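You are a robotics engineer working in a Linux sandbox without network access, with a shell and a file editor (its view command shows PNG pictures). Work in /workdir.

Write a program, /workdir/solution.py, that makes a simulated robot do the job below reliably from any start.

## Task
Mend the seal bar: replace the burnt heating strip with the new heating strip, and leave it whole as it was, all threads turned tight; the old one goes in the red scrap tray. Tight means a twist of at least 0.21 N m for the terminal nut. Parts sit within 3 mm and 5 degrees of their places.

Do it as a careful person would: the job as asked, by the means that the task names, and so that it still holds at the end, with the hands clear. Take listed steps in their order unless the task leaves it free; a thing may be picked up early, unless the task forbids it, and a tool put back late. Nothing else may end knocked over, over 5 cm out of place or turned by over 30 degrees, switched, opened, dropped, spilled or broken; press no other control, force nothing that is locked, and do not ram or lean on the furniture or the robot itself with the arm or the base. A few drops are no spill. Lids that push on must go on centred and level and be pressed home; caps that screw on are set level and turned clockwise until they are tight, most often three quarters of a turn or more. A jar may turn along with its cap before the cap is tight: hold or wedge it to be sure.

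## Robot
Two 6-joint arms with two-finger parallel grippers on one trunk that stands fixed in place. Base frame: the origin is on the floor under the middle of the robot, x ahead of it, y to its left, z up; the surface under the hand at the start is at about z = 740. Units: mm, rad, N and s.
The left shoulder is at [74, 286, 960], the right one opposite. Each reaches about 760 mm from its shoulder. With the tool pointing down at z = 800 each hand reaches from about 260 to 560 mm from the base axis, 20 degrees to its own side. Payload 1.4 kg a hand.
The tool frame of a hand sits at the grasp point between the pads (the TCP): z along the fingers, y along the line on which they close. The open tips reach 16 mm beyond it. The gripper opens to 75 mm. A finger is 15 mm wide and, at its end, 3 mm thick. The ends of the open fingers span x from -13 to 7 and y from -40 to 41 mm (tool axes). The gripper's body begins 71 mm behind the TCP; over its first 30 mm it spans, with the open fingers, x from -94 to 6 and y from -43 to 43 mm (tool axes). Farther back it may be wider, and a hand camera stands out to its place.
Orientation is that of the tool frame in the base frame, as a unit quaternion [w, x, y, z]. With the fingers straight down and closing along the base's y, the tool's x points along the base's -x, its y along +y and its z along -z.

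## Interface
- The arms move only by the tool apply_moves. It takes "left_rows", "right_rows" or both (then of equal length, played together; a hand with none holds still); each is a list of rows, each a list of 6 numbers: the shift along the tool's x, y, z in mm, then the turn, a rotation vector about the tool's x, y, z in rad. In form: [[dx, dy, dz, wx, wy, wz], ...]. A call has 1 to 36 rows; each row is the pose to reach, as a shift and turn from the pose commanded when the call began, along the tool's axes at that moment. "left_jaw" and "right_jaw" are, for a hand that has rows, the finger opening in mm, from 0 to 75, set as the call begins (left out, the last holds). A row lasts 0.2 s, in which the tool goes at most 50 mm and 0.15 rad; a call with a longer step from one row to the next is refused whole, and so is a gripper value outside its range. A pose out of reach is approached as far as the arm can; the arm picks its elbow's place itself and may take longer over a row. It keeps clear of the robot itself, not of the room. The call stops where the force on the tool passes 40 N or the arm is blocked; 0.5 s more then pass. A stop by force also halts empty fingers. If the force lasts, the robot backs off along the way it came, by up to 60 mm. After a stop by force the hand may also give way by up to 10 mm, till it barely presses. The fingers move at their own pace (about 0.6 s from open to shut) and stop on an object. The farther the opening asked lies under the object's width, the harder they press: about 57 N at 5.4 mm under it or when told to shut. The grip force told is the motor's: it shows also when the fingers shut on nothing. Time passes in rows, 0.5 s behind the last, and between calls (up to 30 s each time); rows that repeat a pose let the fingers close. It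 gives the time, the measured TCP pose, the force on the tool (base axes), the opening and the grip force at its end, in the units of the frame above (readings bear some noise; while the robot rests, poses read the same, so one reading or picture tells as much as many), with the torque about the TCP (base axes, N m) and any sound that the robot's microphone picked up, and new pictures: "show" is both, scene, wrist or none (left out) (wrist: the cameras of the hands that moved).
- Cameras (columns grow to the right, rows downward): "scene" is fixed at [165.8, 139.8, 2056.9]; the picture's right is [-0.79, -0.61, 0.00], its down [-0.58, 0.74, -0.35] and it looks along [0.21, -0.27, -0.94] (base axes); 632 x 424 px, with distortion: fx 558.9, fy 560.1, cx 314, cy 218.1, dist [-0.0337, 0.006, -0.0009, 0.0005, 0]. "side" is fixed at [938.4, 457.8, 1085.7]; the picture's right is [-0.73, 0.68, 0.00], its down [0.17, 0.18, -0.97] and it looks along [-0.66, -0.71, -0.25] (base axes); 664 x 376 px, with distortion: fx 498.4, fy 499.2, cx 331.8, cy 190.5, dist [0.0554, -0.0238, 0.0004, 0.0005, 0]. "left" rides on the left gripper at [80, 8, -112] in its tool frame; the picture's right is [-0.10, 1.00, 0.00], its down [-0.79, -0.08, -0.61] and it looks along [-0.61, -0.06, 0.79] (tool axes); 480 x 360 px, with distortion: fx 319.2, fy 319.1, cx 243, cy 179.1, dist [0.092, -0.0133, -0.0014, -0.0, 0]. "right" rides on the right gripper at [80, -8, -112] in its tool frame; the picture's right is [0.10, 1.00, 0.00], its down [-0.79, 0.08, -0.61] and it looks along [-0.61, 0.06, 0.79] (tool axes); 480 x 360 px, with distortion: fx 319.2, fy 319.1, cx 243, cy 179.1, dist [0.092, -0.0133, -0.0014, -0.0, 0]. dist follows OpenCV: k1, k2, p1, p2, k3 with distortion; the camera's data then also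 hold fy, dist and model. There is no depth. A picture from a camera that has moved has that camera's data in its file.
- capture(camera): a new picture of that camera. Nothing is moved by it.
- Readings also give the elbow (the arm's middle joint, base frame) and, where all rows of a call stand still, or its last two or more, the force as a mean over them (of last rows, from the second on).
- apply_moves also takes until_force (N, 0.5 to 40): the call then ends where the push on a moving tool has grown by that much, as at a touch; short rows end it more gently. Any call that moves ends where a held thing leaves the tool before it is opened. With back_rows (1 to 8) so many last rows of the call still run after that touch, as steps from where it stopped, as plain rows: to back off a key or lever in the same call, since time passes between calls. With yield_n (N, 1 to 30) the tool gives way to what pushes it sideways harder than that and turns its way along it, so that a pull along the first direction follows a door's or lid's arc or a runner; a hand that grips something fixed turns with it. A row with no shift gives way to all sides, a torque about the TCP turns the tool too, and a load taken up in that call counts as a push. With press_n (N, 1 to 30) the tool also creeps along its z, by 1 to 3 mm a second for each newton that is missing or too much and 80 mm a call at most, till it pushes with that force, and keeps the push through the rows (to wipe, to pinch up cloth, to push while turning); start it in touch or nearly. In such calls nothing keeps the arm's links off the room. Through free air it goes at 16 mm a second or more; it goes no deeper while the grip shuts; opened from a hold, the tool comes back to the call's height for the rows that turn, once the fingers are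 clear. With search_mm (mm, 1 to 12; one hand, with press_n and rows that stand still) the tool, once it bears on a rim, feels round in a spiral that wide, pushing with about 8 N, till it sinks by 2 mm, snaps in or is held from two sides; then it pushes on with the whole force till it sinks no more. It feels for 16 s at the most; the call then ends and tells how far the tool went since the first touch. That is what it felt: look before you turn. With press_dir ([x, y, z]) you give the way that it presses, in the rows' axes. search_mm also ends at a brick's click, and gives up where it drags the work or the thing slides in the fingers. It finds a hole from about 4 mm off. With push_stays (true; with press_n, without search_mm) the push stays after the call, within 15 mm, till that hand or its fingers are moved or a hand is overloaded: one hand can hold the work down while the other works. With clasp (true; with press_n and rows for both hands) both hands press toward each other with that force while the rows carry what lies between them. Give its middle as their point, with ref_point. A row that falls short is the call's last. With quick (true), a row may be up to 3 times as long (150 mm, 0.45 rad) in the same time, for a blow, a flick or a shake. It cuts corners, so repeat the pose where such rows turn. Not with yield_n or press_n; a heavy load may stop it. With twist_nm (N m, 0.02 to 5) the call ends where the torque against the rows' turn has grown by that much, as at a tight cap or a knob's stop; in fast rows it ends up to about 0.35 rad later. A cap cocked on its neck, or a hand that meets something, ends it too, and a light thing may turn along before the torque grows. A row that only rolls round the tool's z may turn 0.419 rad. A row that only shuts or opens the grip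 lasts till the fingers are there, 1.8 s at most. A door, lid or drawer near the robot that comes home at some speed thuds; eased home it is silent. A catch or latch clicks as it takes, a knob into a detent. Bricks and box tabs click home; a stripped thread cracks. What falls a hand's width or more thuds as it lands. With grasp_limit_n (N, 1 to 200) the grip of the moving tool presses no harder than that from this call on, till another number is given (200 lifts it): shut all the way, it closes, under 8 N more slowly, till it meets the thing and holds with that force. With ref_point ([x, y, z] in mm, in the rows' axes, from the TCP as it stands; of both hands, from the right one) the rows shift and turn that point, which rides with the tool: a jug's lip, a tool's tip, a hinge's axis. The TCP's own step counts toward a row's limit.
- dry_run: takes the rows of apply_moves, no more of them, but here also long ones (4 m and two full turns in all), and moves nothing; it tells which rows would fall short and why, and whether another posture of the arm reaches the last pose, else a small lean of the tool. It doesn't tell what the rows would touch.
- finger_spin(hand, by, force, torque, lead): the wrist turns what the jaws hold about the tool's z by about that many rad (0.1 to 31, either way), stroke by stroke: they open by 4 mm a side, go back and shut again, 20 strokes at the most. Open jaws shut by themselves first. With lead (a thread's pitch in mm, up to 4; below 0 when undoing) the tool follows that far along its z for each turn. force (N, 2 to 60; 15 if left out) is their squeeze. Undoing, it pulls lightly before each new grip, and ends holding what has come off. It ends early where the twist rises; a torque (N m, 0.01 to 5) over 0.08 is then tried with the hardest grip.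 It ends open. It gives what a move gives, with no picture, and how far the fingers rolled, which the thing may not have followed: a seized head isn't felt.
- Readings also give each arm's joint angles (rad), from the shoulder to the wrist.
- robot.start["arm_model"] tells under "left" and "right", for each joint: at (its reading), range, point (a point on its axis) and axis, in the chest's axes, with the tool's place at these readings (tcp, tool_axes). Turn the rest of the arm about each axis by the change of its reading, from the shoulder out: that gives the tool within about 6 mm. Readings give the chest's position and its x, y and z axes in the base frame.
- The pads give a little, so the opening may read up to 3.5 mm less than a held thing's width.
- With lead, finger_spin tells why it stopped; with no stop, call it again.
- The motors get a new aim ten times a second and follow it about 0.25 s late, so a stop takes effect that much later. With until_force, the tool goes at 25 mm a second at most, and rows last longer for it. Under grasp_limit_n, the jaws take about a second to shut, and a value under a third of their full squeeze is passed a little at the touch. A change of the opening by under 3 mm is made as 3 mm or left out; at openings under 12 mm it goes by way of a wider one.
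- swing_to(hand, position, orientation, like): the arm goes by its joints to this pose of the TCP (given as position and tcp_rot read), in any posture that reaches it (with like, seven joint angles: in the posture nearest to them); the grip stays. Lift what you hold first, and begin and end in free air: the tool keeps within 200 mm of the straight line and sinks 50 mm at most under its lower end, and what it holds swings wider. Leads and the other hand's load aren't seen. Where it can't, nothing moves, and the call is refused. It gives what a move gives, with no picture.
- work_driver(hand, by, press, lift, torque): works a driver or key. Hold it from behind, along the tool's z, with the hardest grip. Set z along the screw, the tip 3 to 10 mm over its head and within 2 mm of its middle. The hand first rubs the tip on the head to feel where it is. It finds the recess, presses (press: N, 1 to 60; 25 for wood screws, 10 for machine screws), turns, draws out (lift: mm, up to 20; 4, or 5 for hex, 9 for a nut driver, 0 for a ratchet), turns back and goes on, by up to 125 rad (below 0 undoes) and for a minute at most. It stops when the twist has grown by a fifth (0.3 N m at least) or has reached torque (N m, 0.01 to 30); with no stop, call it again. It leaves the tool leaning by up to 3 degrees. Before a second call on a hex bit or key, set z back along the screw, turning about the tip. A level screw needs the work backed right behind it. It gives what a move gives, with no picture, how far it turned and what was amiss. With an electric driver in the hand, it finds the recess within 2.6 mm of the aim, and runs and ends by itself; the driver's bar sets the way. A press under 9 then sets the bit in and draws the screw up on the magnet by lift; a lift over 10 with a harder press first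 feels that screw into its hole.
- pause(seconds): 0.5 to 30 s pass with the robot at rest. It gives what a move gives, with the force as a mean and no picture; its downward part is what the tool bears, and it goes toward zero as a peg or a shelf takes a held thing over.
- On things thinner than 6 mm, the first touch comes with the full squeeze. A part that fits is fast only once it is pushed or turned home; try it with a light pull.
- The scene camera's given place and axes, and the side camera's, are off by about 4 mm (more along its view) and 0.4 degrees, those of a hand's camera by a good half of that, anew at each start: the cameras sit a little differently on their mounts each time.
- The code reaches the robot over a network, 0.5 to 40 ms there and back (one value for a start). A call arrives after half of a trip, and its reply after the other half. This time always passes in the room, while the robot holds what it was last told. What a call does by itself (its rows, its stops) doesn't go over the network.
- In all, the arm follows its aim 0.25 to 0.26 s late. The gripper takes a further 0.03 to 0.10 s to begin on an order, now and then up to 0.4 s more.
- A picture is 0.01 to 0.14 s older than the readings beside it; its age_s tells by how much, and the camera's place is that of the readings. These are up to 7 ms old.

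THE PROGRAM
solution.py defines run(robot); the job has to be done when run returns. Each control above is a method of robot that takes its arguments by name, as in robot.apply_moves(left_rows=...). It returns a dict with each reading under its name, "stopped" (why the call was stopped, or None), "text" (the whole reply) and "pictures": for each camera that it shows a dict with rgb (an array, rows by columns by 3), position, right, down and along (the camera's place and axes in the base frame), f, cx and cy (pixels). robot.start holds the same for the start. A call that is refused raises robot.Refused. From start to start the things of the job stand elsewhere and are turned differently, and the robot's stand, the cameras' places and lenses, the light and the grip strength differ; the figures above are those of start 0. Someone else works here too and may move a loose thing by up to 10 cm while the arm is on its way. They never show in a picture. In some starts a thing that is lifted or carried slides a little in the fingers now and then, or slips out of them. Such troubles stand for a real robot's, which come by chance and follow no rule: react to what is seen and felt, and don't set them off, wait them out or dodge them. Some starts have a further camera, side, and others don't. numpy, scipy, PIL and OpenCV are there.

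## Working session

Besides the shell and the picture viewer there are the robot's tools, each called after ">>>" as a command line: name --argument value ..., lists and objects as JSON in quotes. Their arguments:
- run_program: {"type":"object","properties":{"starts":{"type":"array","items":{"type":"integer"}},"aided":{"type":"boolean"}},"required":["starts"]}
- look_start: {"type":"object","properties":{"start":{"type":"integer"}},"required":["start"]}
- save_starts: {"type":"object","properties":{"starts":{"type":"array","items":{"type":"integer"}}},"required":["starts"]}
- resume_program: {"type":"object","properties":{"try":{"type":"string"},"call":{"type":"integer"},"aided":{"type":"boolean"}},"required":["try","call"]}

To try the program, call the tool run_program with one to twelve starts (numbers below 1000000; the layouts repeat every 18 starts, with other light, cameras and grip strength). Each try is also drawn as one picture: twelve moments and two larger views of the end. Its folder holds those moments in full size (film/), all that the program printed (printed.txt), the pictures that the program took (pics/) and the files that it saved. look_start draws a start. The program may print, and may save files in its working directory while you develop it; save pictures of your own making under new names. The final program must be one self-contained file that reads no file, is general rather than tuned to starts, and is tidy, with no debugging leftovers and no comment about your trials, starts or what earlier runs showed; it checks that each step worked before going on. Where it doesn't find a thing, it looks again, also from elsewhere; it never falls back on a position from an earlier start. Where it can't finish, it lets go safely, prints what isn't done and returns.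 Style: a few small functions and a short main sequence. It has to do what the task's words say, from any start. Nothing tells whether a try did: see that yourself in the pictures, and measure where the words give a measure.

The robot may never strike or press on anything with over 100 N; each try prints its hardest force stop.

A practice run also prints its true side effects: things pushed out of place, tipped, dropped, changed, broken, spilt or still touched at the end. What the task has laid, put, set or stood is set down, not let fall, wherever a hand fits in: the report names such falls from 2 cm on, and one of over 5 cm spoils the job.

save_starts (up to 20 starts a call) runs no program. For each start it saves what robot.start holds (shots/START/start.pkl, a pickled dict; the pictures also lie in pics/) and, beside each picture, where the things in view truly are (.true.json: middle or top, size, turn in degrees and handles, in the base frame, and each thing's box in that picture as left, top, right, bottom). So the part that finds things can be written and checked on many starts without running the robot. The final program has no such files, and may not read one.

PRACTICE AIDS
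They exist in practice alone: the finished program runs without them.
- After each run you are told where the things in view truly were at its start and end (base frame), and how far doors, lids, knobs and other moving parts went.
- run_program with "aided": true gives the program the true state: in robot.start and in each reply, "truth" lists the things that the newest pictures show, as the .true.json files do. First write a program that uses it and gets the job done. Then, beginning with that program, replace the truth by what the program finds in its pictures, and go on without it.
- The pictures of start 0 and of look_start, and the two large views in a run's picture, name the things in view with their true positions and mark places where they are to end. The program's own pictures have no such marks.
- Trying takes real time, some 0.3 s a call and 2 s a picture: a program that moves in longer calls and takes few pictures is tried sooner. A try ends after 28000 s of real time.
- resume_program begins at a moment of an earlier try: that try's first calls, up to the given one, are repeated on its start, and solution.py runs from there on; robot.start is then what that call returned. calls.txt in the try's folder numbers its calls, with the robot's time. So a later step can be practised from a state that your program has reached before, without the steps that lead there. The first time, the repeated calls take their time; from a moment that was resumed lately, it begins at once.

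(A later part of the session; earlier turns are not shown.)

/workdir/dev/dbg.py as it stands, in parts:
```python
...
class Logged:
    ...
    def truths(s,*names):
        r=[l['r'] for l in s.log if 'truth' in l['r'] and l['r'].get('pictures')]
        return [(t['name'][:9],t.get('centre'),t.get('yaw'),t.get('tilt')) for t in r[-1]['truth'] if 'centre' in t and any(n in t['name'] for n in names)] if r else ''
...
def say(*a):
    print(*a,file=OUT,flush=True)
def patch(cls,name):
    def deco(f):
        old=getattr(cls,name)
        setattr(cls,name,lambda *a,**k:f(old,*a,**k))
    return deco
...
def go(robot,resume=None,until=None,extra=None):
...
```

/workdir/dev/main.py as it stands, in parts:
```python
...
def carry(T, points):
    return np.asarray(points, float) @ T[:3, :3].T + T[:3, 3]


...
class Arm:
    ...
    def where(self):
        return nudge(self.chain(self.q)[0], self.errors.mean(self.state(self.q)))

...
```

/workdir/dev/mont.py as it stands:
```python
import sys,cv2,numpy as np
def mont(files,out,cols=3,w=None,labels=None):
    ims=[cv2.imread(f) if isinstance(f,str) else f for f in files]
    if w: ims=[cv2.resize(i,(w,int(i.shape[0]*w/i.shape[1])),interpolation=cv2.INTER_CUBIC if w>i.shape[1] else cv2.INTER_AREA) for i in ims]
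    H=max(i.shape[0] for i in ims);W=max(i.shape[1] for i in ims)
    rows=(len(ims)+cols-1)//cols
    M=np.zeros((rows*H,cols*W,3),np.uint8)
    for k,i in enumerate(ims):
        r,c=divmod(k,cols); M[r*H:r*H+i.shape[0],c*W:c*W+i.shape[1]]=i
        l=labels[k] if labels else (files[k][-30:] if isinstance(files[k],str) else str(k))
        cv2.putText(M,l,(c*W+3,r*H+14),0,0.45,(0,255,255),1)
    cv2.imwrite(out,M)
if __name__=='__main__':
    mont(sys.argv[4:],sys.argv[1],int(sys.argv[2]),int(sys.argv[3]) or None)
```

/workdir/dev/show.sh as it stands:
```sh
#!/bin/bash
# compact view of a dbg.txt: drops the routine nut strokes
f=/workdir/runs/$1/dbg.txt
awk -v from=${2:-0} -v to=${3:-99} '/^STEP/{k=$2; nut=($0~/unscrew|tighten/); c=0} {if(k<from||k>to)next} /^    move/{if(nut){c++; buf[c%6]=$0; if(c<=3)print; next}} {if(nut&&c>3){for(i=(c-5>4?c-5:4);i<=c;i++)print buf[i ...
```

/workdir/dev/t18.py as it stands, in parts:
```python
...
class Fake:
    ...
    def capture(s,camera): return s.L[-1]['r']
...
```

```bash
cd /workdir/dev && ./show.sh 026_start4 | head -150; ls /workdir/runs/026_start4 | head -80; ls /workdir/runs
```

```text
STEP 13 put a nut back n=275 t=594
  plan 0.2s right lean 22 grip [-4.4  0.  20.6] to [490.4 -19.5 794. ] 45
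  look 278  | jig 0.78 arm(-0.3 0.7 0.9|0.1 -0.1 0.2) | seal bar 0.79 0.5 0.0 0.0 0.0° | terminal  0.60 0.1 -0.8 0.0 0.0°
  MISHAP 280 the terminal nut is not seen at its place look<approach<take<transfer<refit
  look 280  | jig 0.62 arm(-1.0 0.2 0.0|-0.0 0.1 0.1) | seal bar 0.64 0.4 0.1 0.0 0.0°
    move 281 r  F [-3.6 -2.8  0. ] M 0.03 jaw 45.1
  search terminal nut 0.77 [505.1  94.6 740. ] 53.8
  search terminal nut 0.77 [505.1  94.6 740. ] 62.6
  relocated terminal nut [505.1  94.6 740. ] 63
  plan 0.1s left lean 22 grip [-4.4  0.  20.6] to [491.3 -19.4 794. ] -45
  fingers 0.88 (4.5 -1.2 -3.7|0.0 0.0 0.0)
  look 288  | jig 0.82 arm(3.3 18.5 -8.9|2.5 3.1 -1.1) | seal bar 0.81 0.4 -0.5 0.0 0.0°
  look 290  | jig 0.66 arm(6.9 -3.4 5.1|-1.1 -0.9 0.2) | seal bar 0.69 0.0 -0.3 0.0 0.1° | terminal  0.74 -1.2 2.0 0.0 -0.0°
  look 292  | jig 0.67 arm(0.9 -0.8 0.6|-0.1 -0.0 0.1) | seal bar 0.81 0.2 -0.1 0.0 0.0° | terminal  0.69 -0.8 0.4 0.0 0.0°
    move 293 l (-1.0 0.6 -1.6|0.1 0.3 0.1) F [0.2 0.4 1.5] M -0.03 jaw 45.0
    move 294 l  F [-1.4  0.1  2.1] M 0.00 jaw 26.4
    move 295 l (-1.3 0.8 -2.5|0.3 0.5 0.1) F [ 1.  -1.  -2.5] M 0.00 jaw 26.4
  look 296  | jig 0.73 arm(0.5 0.8 0.0|0.0 -0.0 0.1) | seal bar 0.85 0.4 -0.5 0.0 0.1° | load 0.64 0.77 (-0.4 0.0 0.3|-0.0 0.2 0.0)
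  look 298  | jig 0.76 arm(6.0 -0.4 3.7|-0.3 -0.9 0.0) | seal bar 0.77 0.0 -0.1 0.0 0.0° | load 0.54 0.71 (-2.8 -0.1 4.0|0.1 0.8 -0.0) at [161.6  -6.5  93.8]
  look 300  | jig 0.71 arm(-0.6 1.3 -2.3|0.2 0.3 -0.1) | seal bar 0.70 0.1 -0.2 0.0 0.0° | load 0.72 0.72 (0.2 -0.1 -0.1|0.1 -0.0 -0.0) at [157.9   4.8  65.2]
    at [0.4 0.8 6. ] 
    move 302 l (-0.5 -0.3 1.9|-0.0 -0.0 0.1) F [-1.5  2.4  1.3] M -0.04 jaw 26.4
  look 303  | jig 0.71 arm(1.5 0.5 0.7|-0.2 -0.1 -0.0) | seal bar 0.77 0.1 -0.5 0.0 0.1° | load 0.71 0.72 (0.3 -0.1 -0.1|0.1 -0.1 -0.0) at [159.3  -1.1  58.7]
    at [1.1 1.3 4.7] 
  look 306  | jig 0.68 arm(0.0 0.5 -0.2|-0.0 0.1 0.1) | seal bar 0.74 0.1 -0.5 0.0 0.0° | terminal  0.76 0.4 1.1 0.0 -0.0°
  truth [('new heati', [369.0, -136.0, 778.0], -135.0, 0), ('non-stick', [369.0, -135.0, 775.0], -135.0, 0), ('end clamp', [475.0, -29.0, 787.0], -136.0, 0), ('end clamp', [262.0, -243.0, 787.0], 45.0, 0), ('terminal ', [480.0, -24.0, 808.0], 149.0, 
STEP 14 tighten it n=306 t=0
  look 310  | jig 0.64 arm(0.3 2.2 0.6|0.1 -0.1 0.7) | seal bar 0.67 -0.6 -0.4 0.0 -0.1° | terminal  0.79 0.2 -0.0 0.3 0.0°
  look 312  | jig 0.63 arm(1.1 -1.1 0.7|-0.1 -0.2 0.1) | seal bar 0.80 -0.1 0.3 0.0 -0.1° | terminal  0.79 -0.1 -0.1 -0.5 0.0°
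  look 314  | jig 0.55 arm(2.7 -3.3 -1.0|-0.6 -0.3 -0.5) | seal bar 0.61 -0.5 0.5 0.0 -0.1° | terminal  0.77 0.1 -0.4 -0.2 -0.0°
  look 316  | jig 0.59 arm(0.6 -0.1 -1.1|0.0 0.0 -0.1) | seal bar 0.60 -0.3 0.0 -0.0 0.0° | terminal  0.66 -0.2 0.2 0.4 0.0°
    move 317 r (-0.9 -0.1 -0.5|-0.1 0.2 -0.0) F [-1.2 -0.9  1.6] M -0.04 jaw 45.1
  face right lean 22 19
    move 318 r (-0.8 0.2 2.9|0.3 -0.1 0.3) F [-5.4 -4.7  1.3] M 0.05 jaw 26.2
    move 319 r (0.4 -1.3 -1.1|0.0 0.0 -0.1) F [-7.3 -2.4  0.3] M -0.04 jaw 40.4
    move 342 r (-0.9 1.1 1.6|0.1 0.3 0.2) F [-8.6 -6.7 -0.3] M 0.07 jaw 26.4
    move 343 r (1.1 -0.9 -0.3|0.1 -0.0 0.2) F [-7.  -2.7  0.7] M -0.02 jaw 40.4
    move 344 r (-1.2 1.4 1.7|0.1 0.2 0.3) F [-6.7 -6.5  0.3] M 0.06 jaw 26.8
    move 345 r (-0.4 -1.3 -0.2|-0.1 -0.0 0.1) F [-5.2 -2.4 -0.5] M -0.05 jaw 39.9
    move 346 r (-1.4 1.5 2.1|0.2 0.2 0.3) F [-5.8 -4.1 -0.9] M 0.03 jaw 26.6
    move 347 r (-0.4 -1.1 -0.4|0.1 0.2 0.1) F [-5.9 -2.  -0.4] M -0.04 jaw 39.4
  !! 348 stopped in row 16 (right hand): the torque grew by the amount asked; the commanded pose is now the measured one [('stopped in row 16 (right hand)', 'the torque grew by the amount asked; the commanded pose is now the measured one')]
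    move 348 r (-1.8 -2.9 1.6|-0.2 0.3 34.2) F [1.2 2.6 1.6] M -0.03 jaw 26.6
  look 354  | jig 0.49 arm(-2.2 0.6 0.1|-0.0 0.4 0.5) | seal bar 0.44 | terminal  0.78 0.1 0.8 0.5 0.0°
  truth [('non-stick', [368.0, -136.0, 775.0], -135.0, 0), ('end clamp', [477.0, -29.0, 787.0], -119.0, 0), ('end clamp', [262.0, -242.0, 787.0], 45.0, 0), ('terminal ', [480.0, -23.0, 802.0], 131.0, 0), ('terminal ', [287.0, -342.0, 748.0], 179.0, 0
STEP 15 put a nut back n=354 t=0
  plan 0.1s right lean 0 grip [-1.2  0.  21.2] to [ 270.  -247.5  794. ] 16
  look 357  | jig 0.48 arm(-0.2 1.0 -0.2|0.3 0.0 -0.2) | seal bar 0.35 | terminal  0.75 -0.4 -0.0 0.0 0.0°
  look 359  | jig 0.56 arm(-0.1 1.1 -0.1|0.3 -0.0 -0.0) | seal bar 0.22 | terminal  0.78 0.2 0.1 0.0 0.0°
    move 360 r (-0.5 0.1 -1.1|-0.2 0.1 -0.1) F [ 0.4 -0.7  0.8] M 0.01 jaw 43.6
    move 361 r  F [-0.4  0.6  1. ] M 0.03 jaw 26.8
    move 362 r (0.8 -1.3 -1.4|-0.2 0.0 -0.1) F [-0.6  0.5 -3. ] M 0.00 jaw 26.8
  look 363  | jig 0.48 arm(0.2 0.6 -0.0|0.2 -0.1 -0.0) | seal bar 0.37 | load 0.50 0.60 (0.5 0.1 0.3|0.0 -0.0 0.0)
  look 365  | jig 0.53 arm(1.4 0.4 0.1|0.1 -0.3 -0.0) | seal bar 0.26 | load 0.47 0.51 (0.5 0.0 0.3|-0.0 -0.1 0.0) at [-158.     1.1   95.2]
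  look 367  | jig 0.51 arm(-0.2 0.2 -0.1|0.1 0.0 -0.1) | seal bar 0.21 | load 0.61 0.59 (0.4 0.1 0.3|-0.0 -0.0 -0.0) at [-158.5    1.1   71.4]
    at [1.3 0.2 9.5] 
    at [1.3 0.4 9.4] 
    at [ 2.2 -2.8  9.4] 
    at [1.9 1.6 9.6] 
    at [-0.2 -1.1  9.5] 
    at [ 4.1 -0.8  9.6] 
    at [1.5 1.9 9.4] 
    at [ 1.  -3.2  9.5] 
    at [4.1 1.  9.4] 
    at [-1.7  0.8  9.3] 
    at [ 2.7 -3.7  9.2] 
    at [2.7 3.1 9.3] 
    at [-1.2 -2.3  9. ] 
    at [ 4.7 -0.3  9.2] 
    at [-1.6  3.4  4.1] 
    move 383 r (-0.5 0.3 2.2|0.1 0.0 0.1) F [-1.1  0.9  4.1] M 0.03 jaw 26.8
  look 384  | jig 0.65 arm(0.2 0.5 -0.1|0.1 -0.1 -0.0) | seal bar 0.29 | load 0.71 0.71 (0.1 0.1 0.1|-0.0 0.0 -0.0) at [-156.9    3.4   58.2]
    at [-0.8  3.5  4.2] 
  look 387  | jig 0.49 arm(0.1 -0.1 -0.0|-0.0 -0.0 -0.1) | seal bar 0.24 | terminal  0.69 -1.4 2.9 -2.3 -0.0°
  truth [('non-stick', [368.0, -136.0, 775.0], -135.0, 0), ('end clamp', [477.0, -30.0, 787.0], -119.0, 0), ('end clamp', [262.0, -242.0, 787.0], 45.0, 0), ('terminal ', [480.0, -24.0, 802.0], 131.0, 0), ('terminal ', [256.0, -247.0, 808.0], -165.0, 
STEP 16 tighten it n=387 t=0
  look 389  | jig 0.66 arm(2.8 0.4 2.1|0.2 -0.7 0.4) | seal bar 0.80 0.3 -0.2 0.0 -0.1° | terminal  0.78 0.5 -1.3 3.8 -0.0°
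  look 391  | jig 0.54 arm(-0.1 0.2 0.0|0.1 0.0 -0.1) | seal bar 0.20 | terminal  0.66 -1.1 1.4 -3.4 -0.0°
  look 393  | jig 0.61 arm(0.5 -0.9 0.3|-0.3 -0.2 -0.4) | seal bar 0.46 | terminal  0.77 -0.7 0.2 1.6 -0.0°
  look 395  | jig 0.59 arm(-0.4 -0.0 0.2|-0.1 0.0 0.2) | seal bar 0.37 | terminal  0.79 -0.3 -0.1 0.8 -0.0°
    move 396 r (0.2 -0.3 0.3|0.1 0.3 -0.4) F [0.2 1.  1.5] M -0.03 jaw 43.9
  face right lean 0 19
    move 397 r (1.3 -1.1 2.4|-0.0 -0.4 0.5) F [ 1.8 -0.6  2.7] M 0.10 jaw 26.6
    move 398 r (-0.5 0.8 -0.2|0.3 -0.2 0.3) F [ 1.9  0.5 -0.3] M -0.05 jaw 39.6
    move 421 r (2.0 -1.8 1.4|-0.3 -0.4 0.8) F [ 0.3 -0.1  3. ] M 0.05 jaw 26.2
    move 422 r (0.2 0.2 0.2|-0.2 0.0 0.1) F [1.9 0.2 0.4] M -0.06 jaw 40.4
    move 423 r (1.8 -1.9 1.4|-0.2 -0.3 1.0) F [ 0.4 -1.1  2. ] M 0.00 jaw 26.8
    move 424 r (0.3 1.5 0.5|0.3 0.0 0.3) F [ 1.2  0.4 -0.5] M -0.06 jaw 39.9
    move 425 r (2.5 -2.7 1.1|-0.2 -0.5 0.4) F [ 2.7 -1.7 -0.5] M 0.06 jaw 26.2
    move 426 r (-0.7 1.3 0.4|0.5 -0.2 0.3) F [ 2.  -0.3 -0.3] M -0.05 jaw 40.2
  !! 427 stopped in row 16 (right hand): the torque grew by the amount asked; the commanded pose is now the measured one [('stopped in row 16 (right hand)', 'the torque grew by the amount asked; the commanded pose is now the measured one')]
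    move 427 r (1.2 -1.6 0.7|-0.1 -0.4 38.5) F [-0.4 -0.4  0. ] M -0.01 jaw 26.8
  look 434  | jig 0.51 arm(-1.4 0.6 1.0|0.4 0.3 -0.6) | seal bar 0.78 -0.2 0.4 0.0 -0.8° | terminal  0.75 1.1 -1.6 2.6 0.0°
  MISHAP 434 the nut has not come tight tighten<persist
    move 435 r  F [-0.2  0.4 -1.2] M 0.00 jaw 43.8
  look 437  | jig 0.69 arm(-0.8 1.6 1.1|0.6 0.2 -0.3) | seal bar 0.78 -0.1 0.0 0.0 -0.1° | terminal  0.75 0.8 -0.2 0.2 0.0°
  look 439  | jig 0.77 arm(0.2 -0.4 0.5|-0.0 0.0 -0.0) | seal bar 0.74 -0.6 0.7 0.0 0.2° | terminal  0.76 0.5 -1.2 -2.7 0.0°
  look 441  | jig 0.74 arm(0.4 -0.2 -0.6|0.0 0.1 -0.2) | seal bar 0.67 -0.5 0.4 -0.0 0.0° | terminal  0.75 0.5 -0.1 -0.6 -0.0°
  look 443  | jig 0.71 arm(0.3 -0.1 -0.3|0.0 0.1 0.0) | seal bar 0.54 -0.3 0.3 0.0 0.0° | terminal  0.80 0.1 -0.2 0.1 -0.0°
    move 444 r (0.0 0.2 0.4|-0.0 -0.1 0.1) F [-1.5 -0.8  1.6] M 0.03 jaw 43.8
  face right lean 0 19
  !! 445 stopped in row 3 (right hand): the torque grew by the amount asked; the commanded pose is now the measured one [('stopped in row 3 (right hand)', 'the torque grew by the amount asked; the commanded pose is now the measured one')]
    move 445 r (0.7 -1.4 1.7|-0.1 -0.0 135.1) F [1.3 1.3 1.3] M -0.08 jaw 26.4
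  look 451  | jig 0.77 arm(-0.2 0.3 0.3|0.0 0.0 0.2) | seal bar 0.56 0.4 -0.3 0.0 -0.0° | terminal  0.77 -0.1 0.0 0.1 0.0°
  truth [('non-stick', [368.0, -136.0, 775.0], -135.0, 0), ('end clamp', [477.0, -30.0, 787.0], -119.0, 0), ('end clamp', [262.0, -243.0, 787.0], 44.0, 0), ('terminal ', [480.0, -24.0, 802.0], 131.0, 0), ('terminal ', [256.0, -247.0, 802.0], -180.0, 
DONE
calls.txt
ck_306.pkl
ck_354.pkl
ck_387.pkl
ck_451.pkl
dbg.txt
film
film.png
fits.pkl
log.pkl
ov_278.jpg
ov_280.jpg
ov_288.jpg
ov_290.jpg
ov_292.jpg
ov_296.jpg
ov_298.jpg
ov_300.jpg
ov_303.jpg
ov_306.jpg
ov_310.jpg
ov_312.jpg
ov_314.jpg
ov_316.jpg
ov_354.jpg
ov_357.jpg
ov_359.jpg
ov_363.jpg
ov_365.jpg
ov_367.jpg
ov_384.jpg
ov_387.jpg
ov_389.jpg
ov_391.jpg
ov_393.jpg
ov_395.jpg
ov_434.jpg
ov_437.jpg
ov_439.jpg
ov_441.jpg
ov_443.jpg
ov_451.jpg
pics
printed.txt
solution.py
002_start4
003_start4
004_start4
005_start4
005_start7
006_start4
007_start4
008_start4
009_start1
009_start15
009_start6
010_start1
010_start15
010_start6
011_start4
012_start4
013_start4
014_start18
014_start19
014_start21
014_start23
014_start24
014_start28
014_start30
014_start33
015_start4
016_start4
017_start4
018_start4
019_start4
020_start4
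021_start4
022_start4
023_start4
024_start4
025_start4
026_start4
c1
replay
```

```bash
cd /workdir/dev && sed -n '/STEP 14/,/STEP 15/p' /workdir/runs/026_start4/dbg.txt | cut -c1-160; ls /workdir/runs/026_start4/film; sed -n '300,358p' /workdir/runs/026_start4/calls.txt | cut -c1-140 | head -5; cat /workdir/runs/026_start4/printed.txt | head
```

```text
STEP 14 tighten it n=306 t=0
  look 310  | jig 0.64 arm(0.3 2.2 0.6|0.1 -0.1 0.7) | seal bar 0.67 -0.6 -0.4 0.0 -0.1° | terminal  0.79 0.2 -0.0 0.3 0.0°
  look 312  | jig 0.63 arm(1.1 -1.1 0.7|-0.1 -0.2 0.1) | seal bar 0.80 -0.1 0.3 0.0 -0.1° | terminal  0.79 -0.1 -0.1 -0.5 0.0°
  look 314  | jig 0.55 arm(2.7 -3.3 -1.0|-0.6 -0.3 -0.5) | seal bar 0.61 -0.5 0.5 0.0 -0.1° | terminal  0.77 0.1 -0.4 -0.2 -0.0°
  look 316  | jig 0.59 arm(0.6 -0.1 -1.1|0.0 0.0 -0.1) | seal bar 0.60 -0.3 0.0 -0.0 0.0° | terminal  0.66 -0.2 0.2 0.4 0.0°
    move 317 r (-0.9 -0.1 -0.5|-0.1 0.2 -0.0) F [-1.2 -0.9  1.6] M -0.04 jaw 45.1
  face right lean 22 19
    move 318 r (-0.8 0.2 2.9|0.3 -0.1 0.3) F [-5.4 -4.7  1.3] M 0.05 jaw 26.2
    move 319 r (0.4 -1.3 -1.1|0.0 0.0 -0.1) F [-7.3 -2.4  0.3] M -0.04 jaw 40.4
    move 320 r (-1.6 0.7 3.2|0.3 0.2 0.6) F [-1.4 -0.9 -0.1] M 0.08 jaw 26.8
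    move 321 r (0.7 0.3 -0.4|0.0 0.0 -0.1) F [-4.6 -3.7  0.3] M -0.04 jaw 39.9
    move 322 r (-0.3 -0.0 3.3|0.1 -0.3 0.6) F [-3.4 -3.6  0.9] M 0.07 jaw 26.4
    move 323 r (-0.1 -1.0 -0.4|-0.1 -0.0 0.2) F [-7.  -3.5 -0.5] M -0.02 jaw 40.4
    move 324 r (-0.9 0.6 3.6|0.1 0.1 0.8) F [-1.5 -1.9  1.6] M 0.06 jaw 26.8
    move 325 r (0.6 -1.5 -0.5|-0.1 -0.0 0.2) F [-7.5 -3.5  1. ] M -0.02 jaw 39.8
    move 326 r (-1.3 0.9 2.0|0.3 0.2 0.0) F [-6.3 -6.4  0.1] M 0.08 jaw 26.7
    move 327 r (-0.0 -1.5 -0.7|-0.0 0.1 -0.2) F [-7.3 -4.2  0.2] M -0.03 jaw 39.8
    move 328 r (-0.9 0.7 1.1|0.1 0.0 0.5) F [-7.1 -5.4  1.3] M 0.10 jaw 26.6
    move 329 r (0.3 -1.2 -0.7|-0.3 -0.1 -0.3) F [-5.8 -3.2 -0.3] M -0.04 jaw 39.4
    move 330 r (-1.1 0.7 1.7|0.2 0.1 0.7) F [-6.6 -5.1  0. ] M 0.13 jaw 26.8
    move 331 r (1.3 -0.9 -0.6|0.0 -0.1 0.0) F [3.8 2.6 0.4] M -0.06 jaw 39.9
    move 332 r (-1.1 1.3 1.3|0.3 0.4 0.6) F [-3.6 -3.1  0.8] M 0.07 jaw 26.4
    move 333 r (0.4 -0.1 -0.3|0.1 -0.2 0.1) F [-6.8 -3.7  0. ] M -0.07 jaw 40.4
    move 334 r (-1.2 1.2 2.2|0.1 0.2 0.4) F [2.5 2.2 2.9] M 0.10 jaw 26.8
    move 335 r (0.1 -1.2 -0.7|0.1 0.0 0.0) F [-5.6 -2.5 -0.2] M -0.07 jaw 39.8
    move 336 r (-0.9 1.0 1.7|0.2 0.3 -0.0) F [-2.3 -1.8  0.1] M 0.03 jaw 26.6
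    move 337 r (0.5 -1.1 -0.0|-0.2 -0.2 0.1) F [-7.  -3.8 -1.1] M -0.04 jaw 39.6
    move 338 r (-1.0 0.8 2.7|0.2 0.0 0.8) F [0.5 0.7 1.4] M 0.04 jaw 26.6
    move 339 r (0.7 -0.7 -0.2|0.1 0.0 0.0) F [2.7 3.  0.6] M -0.05 jaw 39.6
    move 340 r (-0.9 0.8 1.8|0.1 0.0 0.4) F [-4.2 -3.3  0.6] M 0.06 jaw 26.8
    move 341 r (0.1 -0.7 -0.5|-0.2 0.1 -0.1) F [-3.  -1.9  0.4] M -0.02 jaw 39.8
    move 342 r (-0.9 1.1 1.6|0.1 0.3 0.2) F [-8.6 -6.7 -0.3] M 0.07 jaw 26.4
    move 343 r (1.1 -0.9 -0.3|0.1 -0.0 0.2) F [-7.  -2.7  0.7] M -0.02 jaw 40.4
    move 344 r (-1.2 1.4 1.7|0.1 0.2 0.3) F [-6.7 -6.5  0.3] M 0.06 jaw 26.8
    move 345 r (-0.4 -1.3 -0.2|-0.1 -0.0 0.1) F [-5.2 -2.4 -0.5] M -0.05 jaw 39.9
    move 346 r (-1.4 1.5 2.1|0.2 0.2 0.3) F [-5.8 -4.1 -0.9] M 0.03 jaw 26.6
    move 347 r (-0.4 -1.1 -0.4|0.1 0.2 0.1) F [-5.9 -2.  -0.4] M -0.04 jaw 39.4
  !! 348 stopped in row 16 (right hand): the torque grew by the amount asked; the commanded pose is now the measured one [('stopped in row 16 (right hand)', 'th
    move 348 r (-1.8 -2.9 1.6|-0.2 0.3 34.2) F [1.2 2.6 1.6] M -0.03 jaw 26.6
  look 354  | jig 0.49 arm(-2.2 0.6 0.1|-0.0 0.4 0.5) | seal bar 0.44 | terminal  0.78 0.1 0.8 0.5 0.0°
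  truth [('non-stick', [368.0, -136.0, 775.0], -135.0, 0), ('end clamp', [477.0, -29.0, 787.0], -119.0, 0), ('end clamp', [262.0, -242.0, 787.0], 45.0, 0), ('te
STEP 15 put a nut back n=354 t=0
00_568s.png
01_599s.png
02_608s.png
03_642s.png
04_680s.png
05_718s.png
06_798s.png
07_842s.png
08_887s.png
09_935s.png
10_1040s.png
11_1090s.png
300 626.0 s capture
301 628.1 s apply_moves
302 629.0 s apply_moves
303 629.1 s capture
304 630.2 s apply_moves
the terminal nut is not seen at its place
the nut has not come tight
```

View /workdir/runs/026_start4/ov_316.jpg

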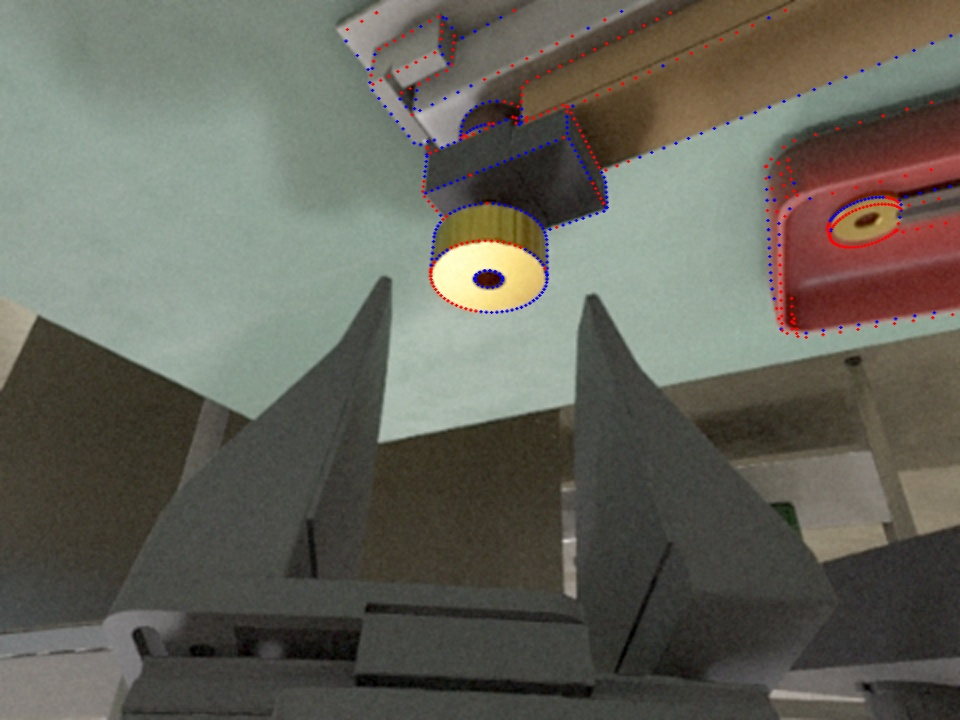

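```bash
cd /workdir/runs/026_start4 && python3 -c "
from PIL import Image
import glob
for f in sorted(glob.glob('film/*.png')): print(f, Image.open(f).size)
"; sed -n '306,356p' calls.txt | awk '{printf "%s:%s ", $1,$2}'; cd /workdir/dev; python3 mont.py /workdir/view/f26.png 2 800 /workdir/runs/026_start4/film/0[3-6]*.png
```

```text
film/00_568s.png (640, 400)
film/01_599s.png (640, 400)
film/02_608s.png (640, 400)
film/03_642s.png (640, 400)
film/04_680s.png (640, 400)
film/05_718s.png (640, 400)
film/06_798s.png (640, 400)
film/07_842s.png (640, 400)
film/08_887s.png (640, 400)
film/09_935s.png (640, 400)
film/10_1040s.png (640, 400)
film/11_1090s.png (640, 400)
306:631.8 307:635.8 308:639.5 309:642.5 310:642.5 311:645.4 312:645.4 313:648.4 314:648.4 315:650.0 316:650.0 317:651.6 318:657.2 319:662.0 320:668.2 321:673.1 322:679.6 323:684.4 324:690.5 325:695.3 326:701.8 327:706.6 328:713.1 329:717.9 330:724.9 331:729.4 332:736.0 333:740.7 334:746.9 335:751.6 336:757.4 337:762.1 338:769.5 339:774.2 340:780.8 341:785.8 342:792.8 343:797.6 344:805.0 345:809.8 346:815.5 347:820.3 348:826.3 349:827.0 350:827.7 351:828.5 352:829.2 353:830.7 354:830.7 355:832.0 356:834.9 
```

View /workdir/view/f26.png

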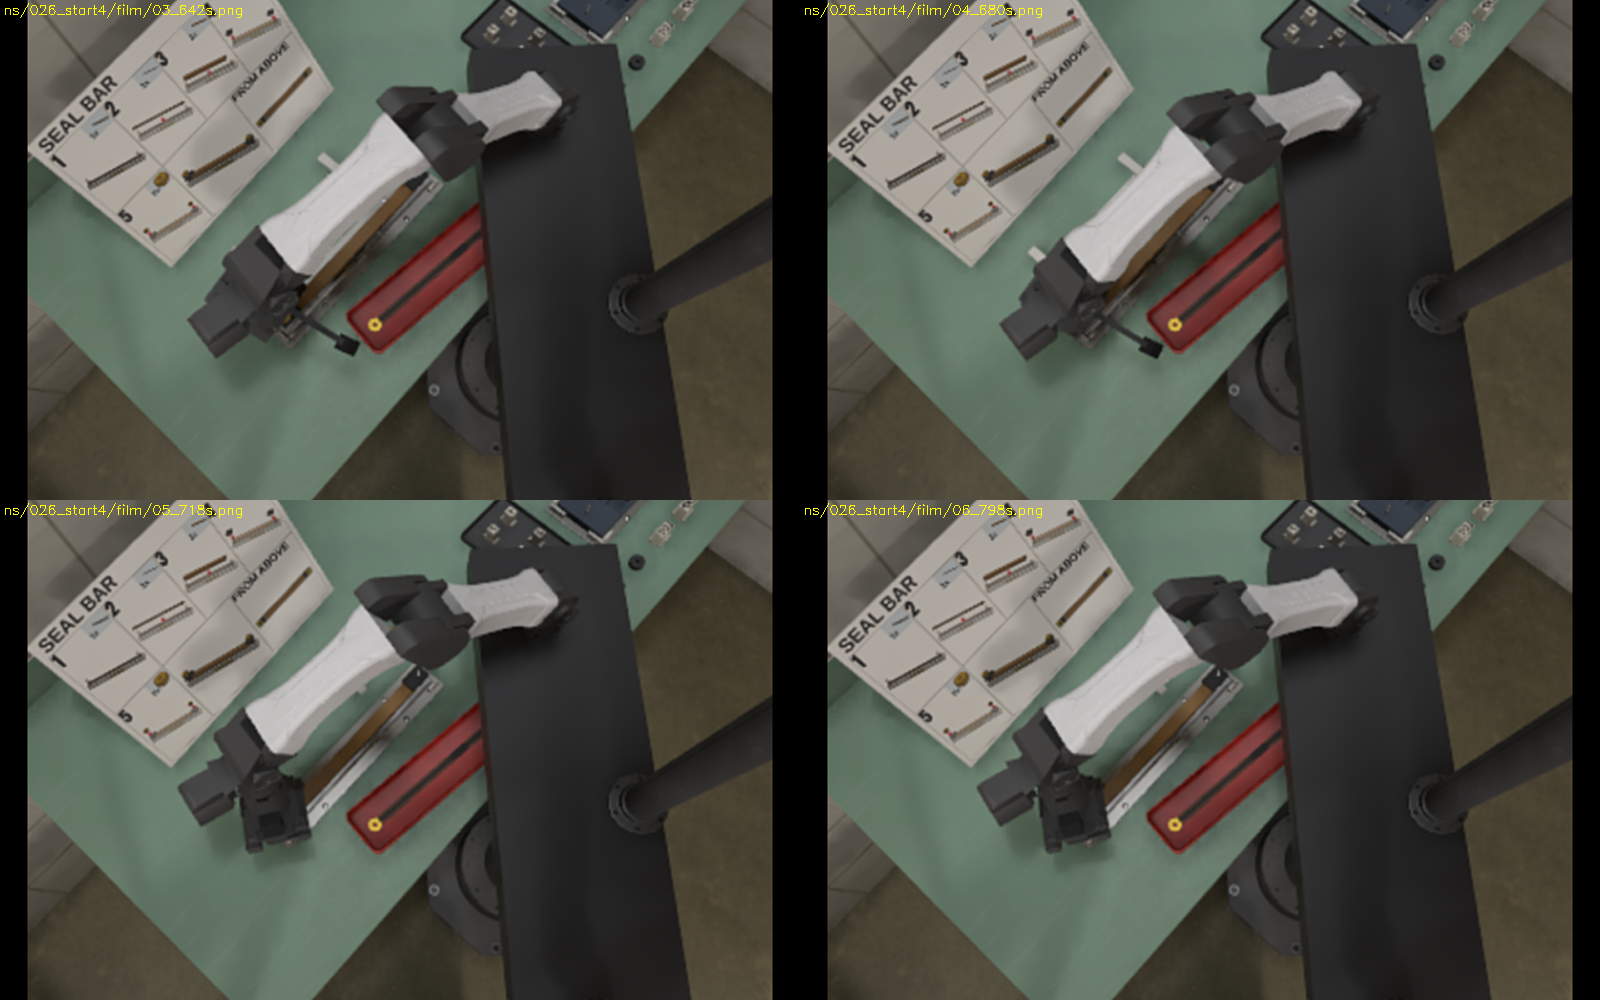

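```bash
cd /workdir/dev && cat >> dbg.py <<'X'
TRACE=0
def trace(A,what):
    if TRACE:
        r=R.capture(camera=A.side);cv2.imwrite(f'tr_{R.n:03d}.jpg',r['pictures'][A.side]['rgb'][...,::-1])
        say('    trace',R.n,what,'tip z %.1f'%carry(A.where(),(0,0,14.7))[2],R.truths('end clamp','terminal'))
@patch(Bench,'stroke')
def _(old,B,A,*a,**k):
    r=old(B,A,*a,**k);trace(A,'stroke');return r
@patch(Bench,'swing_back')
def _(old,B,A,*a,**k):
    r=old(B,A,*a,**k);trace(A,'back');return r
X
cat > /workdir/solution.py <<'X'
import sys
sys.path.insert(0,'/workdir/dev')
import dbg
dbg.TRACE=1
def run(robot):
    dbg.go(robot,resume=('026_start4',306),until=15)
X
```

```text
(no output)
```

>>> resume_program --try "026_start4" --call 306 --aided true

```text
start 4: the program ran to its end; ended at 839 s after 80 calls; force stops 0; side effects: none; picture: runs/027_start4/film.png
truly, at the start (base frame, mm): new heating strip middle [443.0, -176.0, 756.0], turned -134.0 degrees; non-stick cover middle [368.0, -135.0, 775.0], turned -135.0 degrees; end clamp middle [475.0, -29.0, 787.0], turned -135.0 degrees; end clamp middle [262.0, -242.0, 787.0], turned 45.0 degrees; terminal nut middle [480.0, -23.0, 802.0], turned -135.0 degrees; terminal nut middle [257.0, -247.0, 802.0], turned -135.0 degrees; scrap top [215.0, -108.0, 744.0], turned -142.0 degrees; seal bar middle [368.0, -135.0, 775.0], turned -135.0 degrees; red scrap tray middle [215.0, -108.0, 752.0], turned -142.0 degrees; strip rest middle [461.0, -194.0, 747.0], turned -134.0 degrees; leaflet middle [606.0, -345.0, 873.0], turned -132.0 degrees; figure seven type block middle [104.0, -525.0, 761.0], turned -135.0 degrees; type tray middle [16.0, -473.0, 746.0], turned -135.0 degrees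; figure two type block middle [22.0, -514.0, 761.0], turned -135.0 degrees; figure four type block middle [68.0, -561.0, 761.0], turned -135.0 degrees
truly, at the end (base frame, mm): non-stick cover middle [369.0, -135.0, 775.0], turned -135.0 degrees; end clamp middle [475.0, -28.0, 787.0], turned -133.0 degrees; end clamp middle [262.0, -242.0, 787.0], turned 45.0 degrees; terminal nut middle [481.0, -23.0, 802.0], turned 137.0 degrees; terminal nut middle [287.0, -342.0, 748.0], turned 179.0 degrees; burnt heating strip middle [217.0, -108.0, 746.0], turned -142.0 degrees; scrap top [215.0, -108.0, 744.0], turned -142.0 degrees; figure eight type block middle [57.0, -479.0, 761.0], turned -135.0 degrees; figure seven type block middle [104.0, -525.0, 761.0], turned -135.0 degrees; figure two type block middle [22.0, -514.0, 761.0], turned -135.0 degrees; figure four type block middle [68.0, -561.0, 761.0], turned -135.0 degrees; type tray middle [16.0, -473.0, 746.0], turned -135.0 degrees; frame nut middle [-155.0, -460.0, 748.0], turned 45.0 degrees; type holder middle [-169.0, -658.0, 761.0], turned -135.0 degrees; clamp frame middle [-67.0, -761.0, 750.0], turned -135.0 degrees; leaflet middle [74.0, -901.0, 873.0], turned -135.0 degrees
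```

```bash
cd /workdir/dev && grep -E "trace|look|MISH" /workdir/runs/027_start4/dbg.txt | cut -c1-220
```

```text
  look 310  | jig 0.65 arm(-0.2 2.8 0.9|0.2 -0.1 0.9) | seal bar 0.65 -0.6 -0.3 0.0 -0.1° | terminal  0.77 0.0 0.1 0.6 0.0°
  look 312  | jig 0.63 arm(0.9 -0.8 0.6|-0.1 -0.2 0.0) | seal bar 0.79 -0.2 0.2 0.0 -0.1° | terminal  0.78 -0.0 -0.2 -0.7 0.0°
  look 314  | jig 0.51 arm(3.0 -3.1 -1.7|-0.6 -0.4 -0.4) | seal bar 0.60 -0.6 0.7 0.0 -0.0° | terminal  0.75 0.1 -0.2 -0.6 0.0°
  look 316  | jig 0.61 arm(-0.0 0.4 -0.8|0.1 0.1 -0.0) | seal bar 0.62 -0.3 0.2 0.0 0.0° | terminal  0.68 -0.1 0.1 0.3 0.0°
    trace 319 stroke tip z 806.6 [('end clamp', [474.0, -29.0, 787.0], -136.0, 0), ('end clamp', [262.0, -243.0, 787.0], 45.0, 0), ('terminal ', [479.0, -24.0, 808.0], 10.0, 0), ('terminal ', [287.0, -342.0, 748.0], 179.
    trace 321 back tip z 806.4 [('end clamp', [474.0, -29.0, 787.0], -136.0, 0), ('end clamp', [262.0, -243.0, 787.0], 45.0, 0), ('terminal ', [480.0, -24.0, 808.0], 11.0, 0), ('terminal ', [287.0, -342.0, 748.0], 179.0,
    trace 323 stroke tip z 808.5 [('end clamp', [475.0, -28.0, 787.0], -136.0, 0), ('end clamp', [262.0, -242.0, 787.0], 45.0, 0), ('terminal ', [480.0, -24.0, 807.0], -127.0, 0), ('terminal ', [287.0, -342.0, 748.0], 17
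    trace 325 back tip z 805.8 [('end clamp', [475.0, -28.0, 787.0], -136.0, 0), ('end clamp', [262.0, -242.0, 787.0], 45.0, 0), ('terminal ', [480.0, -24.0, 807.0], -127.0, 0), ('terminal ', [287.0, -342.0, 748.0], 179.
    trace 327 stroke tip z 807.8 [('end clamp', [475.0, -28.0, 787.0], -136.0, 0), ('end clamp', [263.0, -242.0, 787.0], 45.0, 0), ('terminal ', [481.0, -24.0, 807.0], 95.0, 0), ('terminal ', [287.0, -342.0, 748.0], 179.
    trace 329 back tip z 805.5 [('end clamp', [475.0, -28.0, 787.0], -136.0, 0), ('end clamp', [263.0, -242.0, 787.0], 45.0, 0), ('terminal ', [480.0, -24.0, 807.0], 95.0, 0), ('terminal ', [287.0, -342.0, 748.0], 179.0,
    trace 331 stroke tip z 807.9 [('end clamp', [475.0, -28.0, 787.0], -136.0, 0), ('end clamp', [263.0, -242.0, 787.0], 45.0, 0), ('terminal ', [481.0, -24.0, 806.0], -44.0, 0), ('terminal ', [287.0, -342.0, 748.0], 179
    trace 333 back tip z 805.7 [('end clamp', [475.0, -28.0, 787.0], -136.0, 0), ('end clamp', [263.0, -242.0, 787.0], 45.0, 0), ('terminal ', [481.0, -24.0, 806.0], -44.0, 0), ('terminal ', [287.0, -342.0, 748.0], 179.0
    trace 335 stroke tip z 808.0 [('end clamp', [475.0, -28.0, 787.0], -136.0, 0), ('end clamp', [263.0, -242.0, 787.0], 45.0, 0), ('terminal ', [481.0, -23.0, 806.0], 179.0, 0), ('terminal ', [287.0, -342.0, 748.0], 179
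    trace 337 back tip z 804.5 [('end clamp', [475.0, -28.0, 787.0], -136.0, 0), ('end clamp', [263.0, -242.0, 787.0], 45.0, 0), ('terminal ', [481.0, -23.0, 806.0], 179.0, 0), ('terminal ', [287.0, -342.0, 748.0], 179.0
    trace 339 stroke tip z 806.7 [('end clamp', [475.0, -28.0, 787.0], -136.0, 0), ('end clamp', [263.0, -242.0, 787.0], 45.0, 0), ('terminal ', [481.0, -23.0, 806.0], 40.0, 0), ('terminal ', [287.0, -342.0, 748.0], 179.
    trace 341 back tip z 804.6 [('end clamp', [475.0, -28.0, 787.0], -136.0, 0), ('end clamp', [263.0, -242.0, 787.0], 45.0, 0), ('terminal ', [481.0, -23.0, 806.0], 41.0, 0), ('terminal ', [287.0, -342.0, 748.0], 179.0,
    trace 343 stroke tip z 806.6 [('end clamp', [475.0, -28.0, 787.0], -136.0, 0), ('end clamp', [263.0, -242.0, 787.0], 45.0, 0), ('terminal ', [481.0, -23.0, 805.0], -97.0, 0), ('terminal ', [287.0, -342.0, 748.0], 179
    trace 345 back tip z 804.0 [('end clamp', [475.0, -28.0, 787.0], -136.0, 0), ('end clamp', [263.0, -242.0, 787.0], 45.0, 0), ('terminal ', [481.0, -23.0, 805.0], -97.0, 0), ('terminal ', [287.0, -342.0, 748.0], 179.0
    trace 347 stroke tip z 806.1 [('end clamp', [475.0, -28.0, 787.0], -136.0, 0), ('end clamp', [263.0, -242.0, 787.0], 45.0, 0), ('terminal ', [481.0, -23.0, 805.0], 126.0, 0), ('terminal ', [287.0, -342.0, 748.0], 179
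    trace 349 back tip z 804.1 [('end clamp', [475.0, -28.0, 787.0], -136.0, 0), ('end clamp', [263.0, -242.0, 787.0], 45.0, 0), ('terminal ', [481.0, -23.0, 805.0], 126.0, 0), ('terminal ', [287.0, -342.0, 748.0], 179.0
    trace 351 stroke tip z 806.0 [('end clamp', [475.0, -28.0, 787.0], -136.0, 0), ('end clamp', [263.0, -242.0, 787.0], 45.0, 0), ('terminal ', [481.0, -23.0, 804.0], -12.0, 0), ('terminal ', [287.0, -342.0, 748.0], 179
    trace 353 back tip z 803.6 [('end clamp', [475.0, -28.0, 787.0], -136.0, 0), ('end clamp', [263.0, -242.0, 787.0], 45.0, 0), ('terminal ', [481.0, -23.0, 804.0], -12.0, 0), ('terminal ', [287.0, -342.0, 748.0], 179.0
    trace 355 stroke tip z 805.3 [('end clamp', [475.0, -28.0, 787.0], -136.0, 0), ('end clamp', [263.0, -242.0, 787.0], 45.0, 0), ('terminal ', [481.0, -23.0, 804.0], -148.0, 0), ('terminal ', [287.0, -342.0, 748.0], 17
    trace 357 back tip z 803.5 [('end clamp', [475.0, -28.0, 787.0], -134.0, 0), ('end clamp', [263.0, -242.0, 787.0], 45.0, 0), ('terminal ', [481.0, -23.0, 804.0], -148.0, 0), ('terminal ', [287.0, -342.0, 748.0], 179.
    trace 359 stroke tip z 806.0 [('end clamp', [475.0, -28.0, 787.0], -134.0, 0), ('end clamp', [263.0, -242.0, 787.0], 45.0, 0), ('terminal ', [481.0, -23.0, 804.0], 72.0, 0), ('terminal ', [287.0, -342.0, 748.0], 179.
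    trace 361 back tip z 802.6 [('end clamp', [475.0, -28.0, 787.0], -133.0, 0), ('end clamp', [263.0, -242.0, 787.0], 45.0, 0), ('terminal ', [481.0, -23.0, 804.0], 72.0, 0), ('terminal ', [287.0, -342.0, 748.0], 179.0,
    trace 363 stroke tip z 804.6 [('end clamp', [475.0, -28.0, 787.0], -133.0, 0), ('end clamp', [263.0, -242.0, 787.0], 45.0, 0), ('terminal ', [481.0, -23.0, 803.0], -65.0, 0), ('terminal ', [287.0, -342.0, 748.0], 179
    trace 365 back tip z 802.5 [('end clamp', [475.0, -28.0, 787.0], -133.0, 0), ('end clamp', [263.0, -242.0, 787.0], 45.0, 0), ('terminal ', [481.0, -23.0, 803.0], -65.0, 0), ('terminal ', [287.0, -342.0, 748.0], 179.0
    trace 367 stroke tip z 804.8 [('end clamp', [475.0, -28.0, 787.0], -133.0, 0), ('end clamp', [263.0, -242.0, 787.0], 45.0, 0), ('terminal ', [481.0, -23.0, 803.0], 158.0, 0), ('terminal ', [287.0, -342.0, 748.0], 179
    trace 369 back tip z 802.0 [('end clamp', [475.0, -28.0, 787.0], -133.0, 0), ('end clamp', [263.0, -242.0, 787.0], 45.0, 0), ('terminal ', [481.0, -23.0, 803.0], 158.0, 0), ('terminal ', [287.0, -342.0, 748.0], 179.0
    trace 371 stroke tip z 804.3 [('end clamp', [475.0, -28.0, 787.0], -133.0, 0), ('end clamp', [263.0, -242.0, 787.0], 45.0, 0), ('terminal ', [481.0, -23.0, 803.0], 20.0, 0), ('terminal ', [287.0, -342.0, 748.0], 179.
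    trace 373 back tip z 801.9 [('end clamp', [475.0, -28.0, 787.0], -133.0, 0), ('end clamp', [263.0, -242.0, 787.0], 45.0, 0), ('terminal ', [481.0, -23.0, 803.0], 20.0, 0), ('terminal ', [287.0, -342.0, 748.0], 179.0,
    trace 375 stroke tip z 804.1 [('end clamp', [475.0, -28.0, 787.0], -133.0, 0), ('end clamp', [263.0, -242.0, 787.0], 45.0, 0), ('terminal ', [481.0, -23.0, 802.0], -116.0, 0), ('terminal ', [287.0, -342.0, 748.0], 17
    trace 377 back tip z 801.2 [('end clamp', [475.0, -28.0, 787.0], -133.0, 0), ('end clamp', [263.0, -242.0, 787.0], 45.0, 0), ('terminal ', [481.0, -23.0, 802.0], -116.0, 0), ('terminal ', [287.0, -342.0, 748.0], 179.
    trace 379 stroke tip z 802.5 [('end clamp', [475.0, -28.0, 787.0], -133.0, 0), ('end clamp', [263.0, -242.0, 787.0], 45.0, 0), ('terminal ', [481.0, -23.0, 802.0], 142.0, 0), ('terminal ', [287.0, -342.0, 748.0], 179
  look 384  | jig 0.57 arm(-1.3 0.4 -0.4|-0.0 0.3 0.3) | seal bar 0.55 0.0 0.1 0.0 0.0° | terminal  0.74 0.4 0.3 0.5 0.0°
```

```bash
cd /workdir/dev && python3 mont.py /workdir/view/f27.png 2 760 /workdir/runs/027_start4/tr_35[3579].jpg; sed -n '/trace 351/,/trace 365/p' /workdir/runs/027_start4/dbg.txt | grep move | cut -c1-150
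```

```text
    move 352 r (0.1 0.1 0.5|0.1 0.1 -0.1) F [ 0.6  1.  -0.3] M -0.03 jaw 39.8
    move 354 r (-0.6 0.8 2.8|0.2 0.1 0.4) F [-4.5 -4.1  0.6] M 0.05 jaw 26.6
    move 356 r (0.2 -0.6 0.8|0.2 -0.1 -0.1) F [-3.  -1.  -0.3] M -0.05 jaw 39.6
    move 358 r (-0.8 1.3 3.9|-0.1 0.1 0.3) F [1.5 0.8 1.1] M 0.08 jaw 26.6
    move 360 r (0.6 -0.7 0.3|0.2 0.0 -0.2) F [-0.9 -0.3  0.2] M -0.03 jaw 39.4
    move 362 r (-0.7 0.8 2.9|0.2 -0.0 0.4) F [-0.9 -1.3 -0.1] M 0.02 jaw 26.8
    move 364 r (-0.2 -0.4 0.6|0.2 -0.2 -0.2) F [-4.  -2.1 -0.5] M 0.01 jaw 39.9
```

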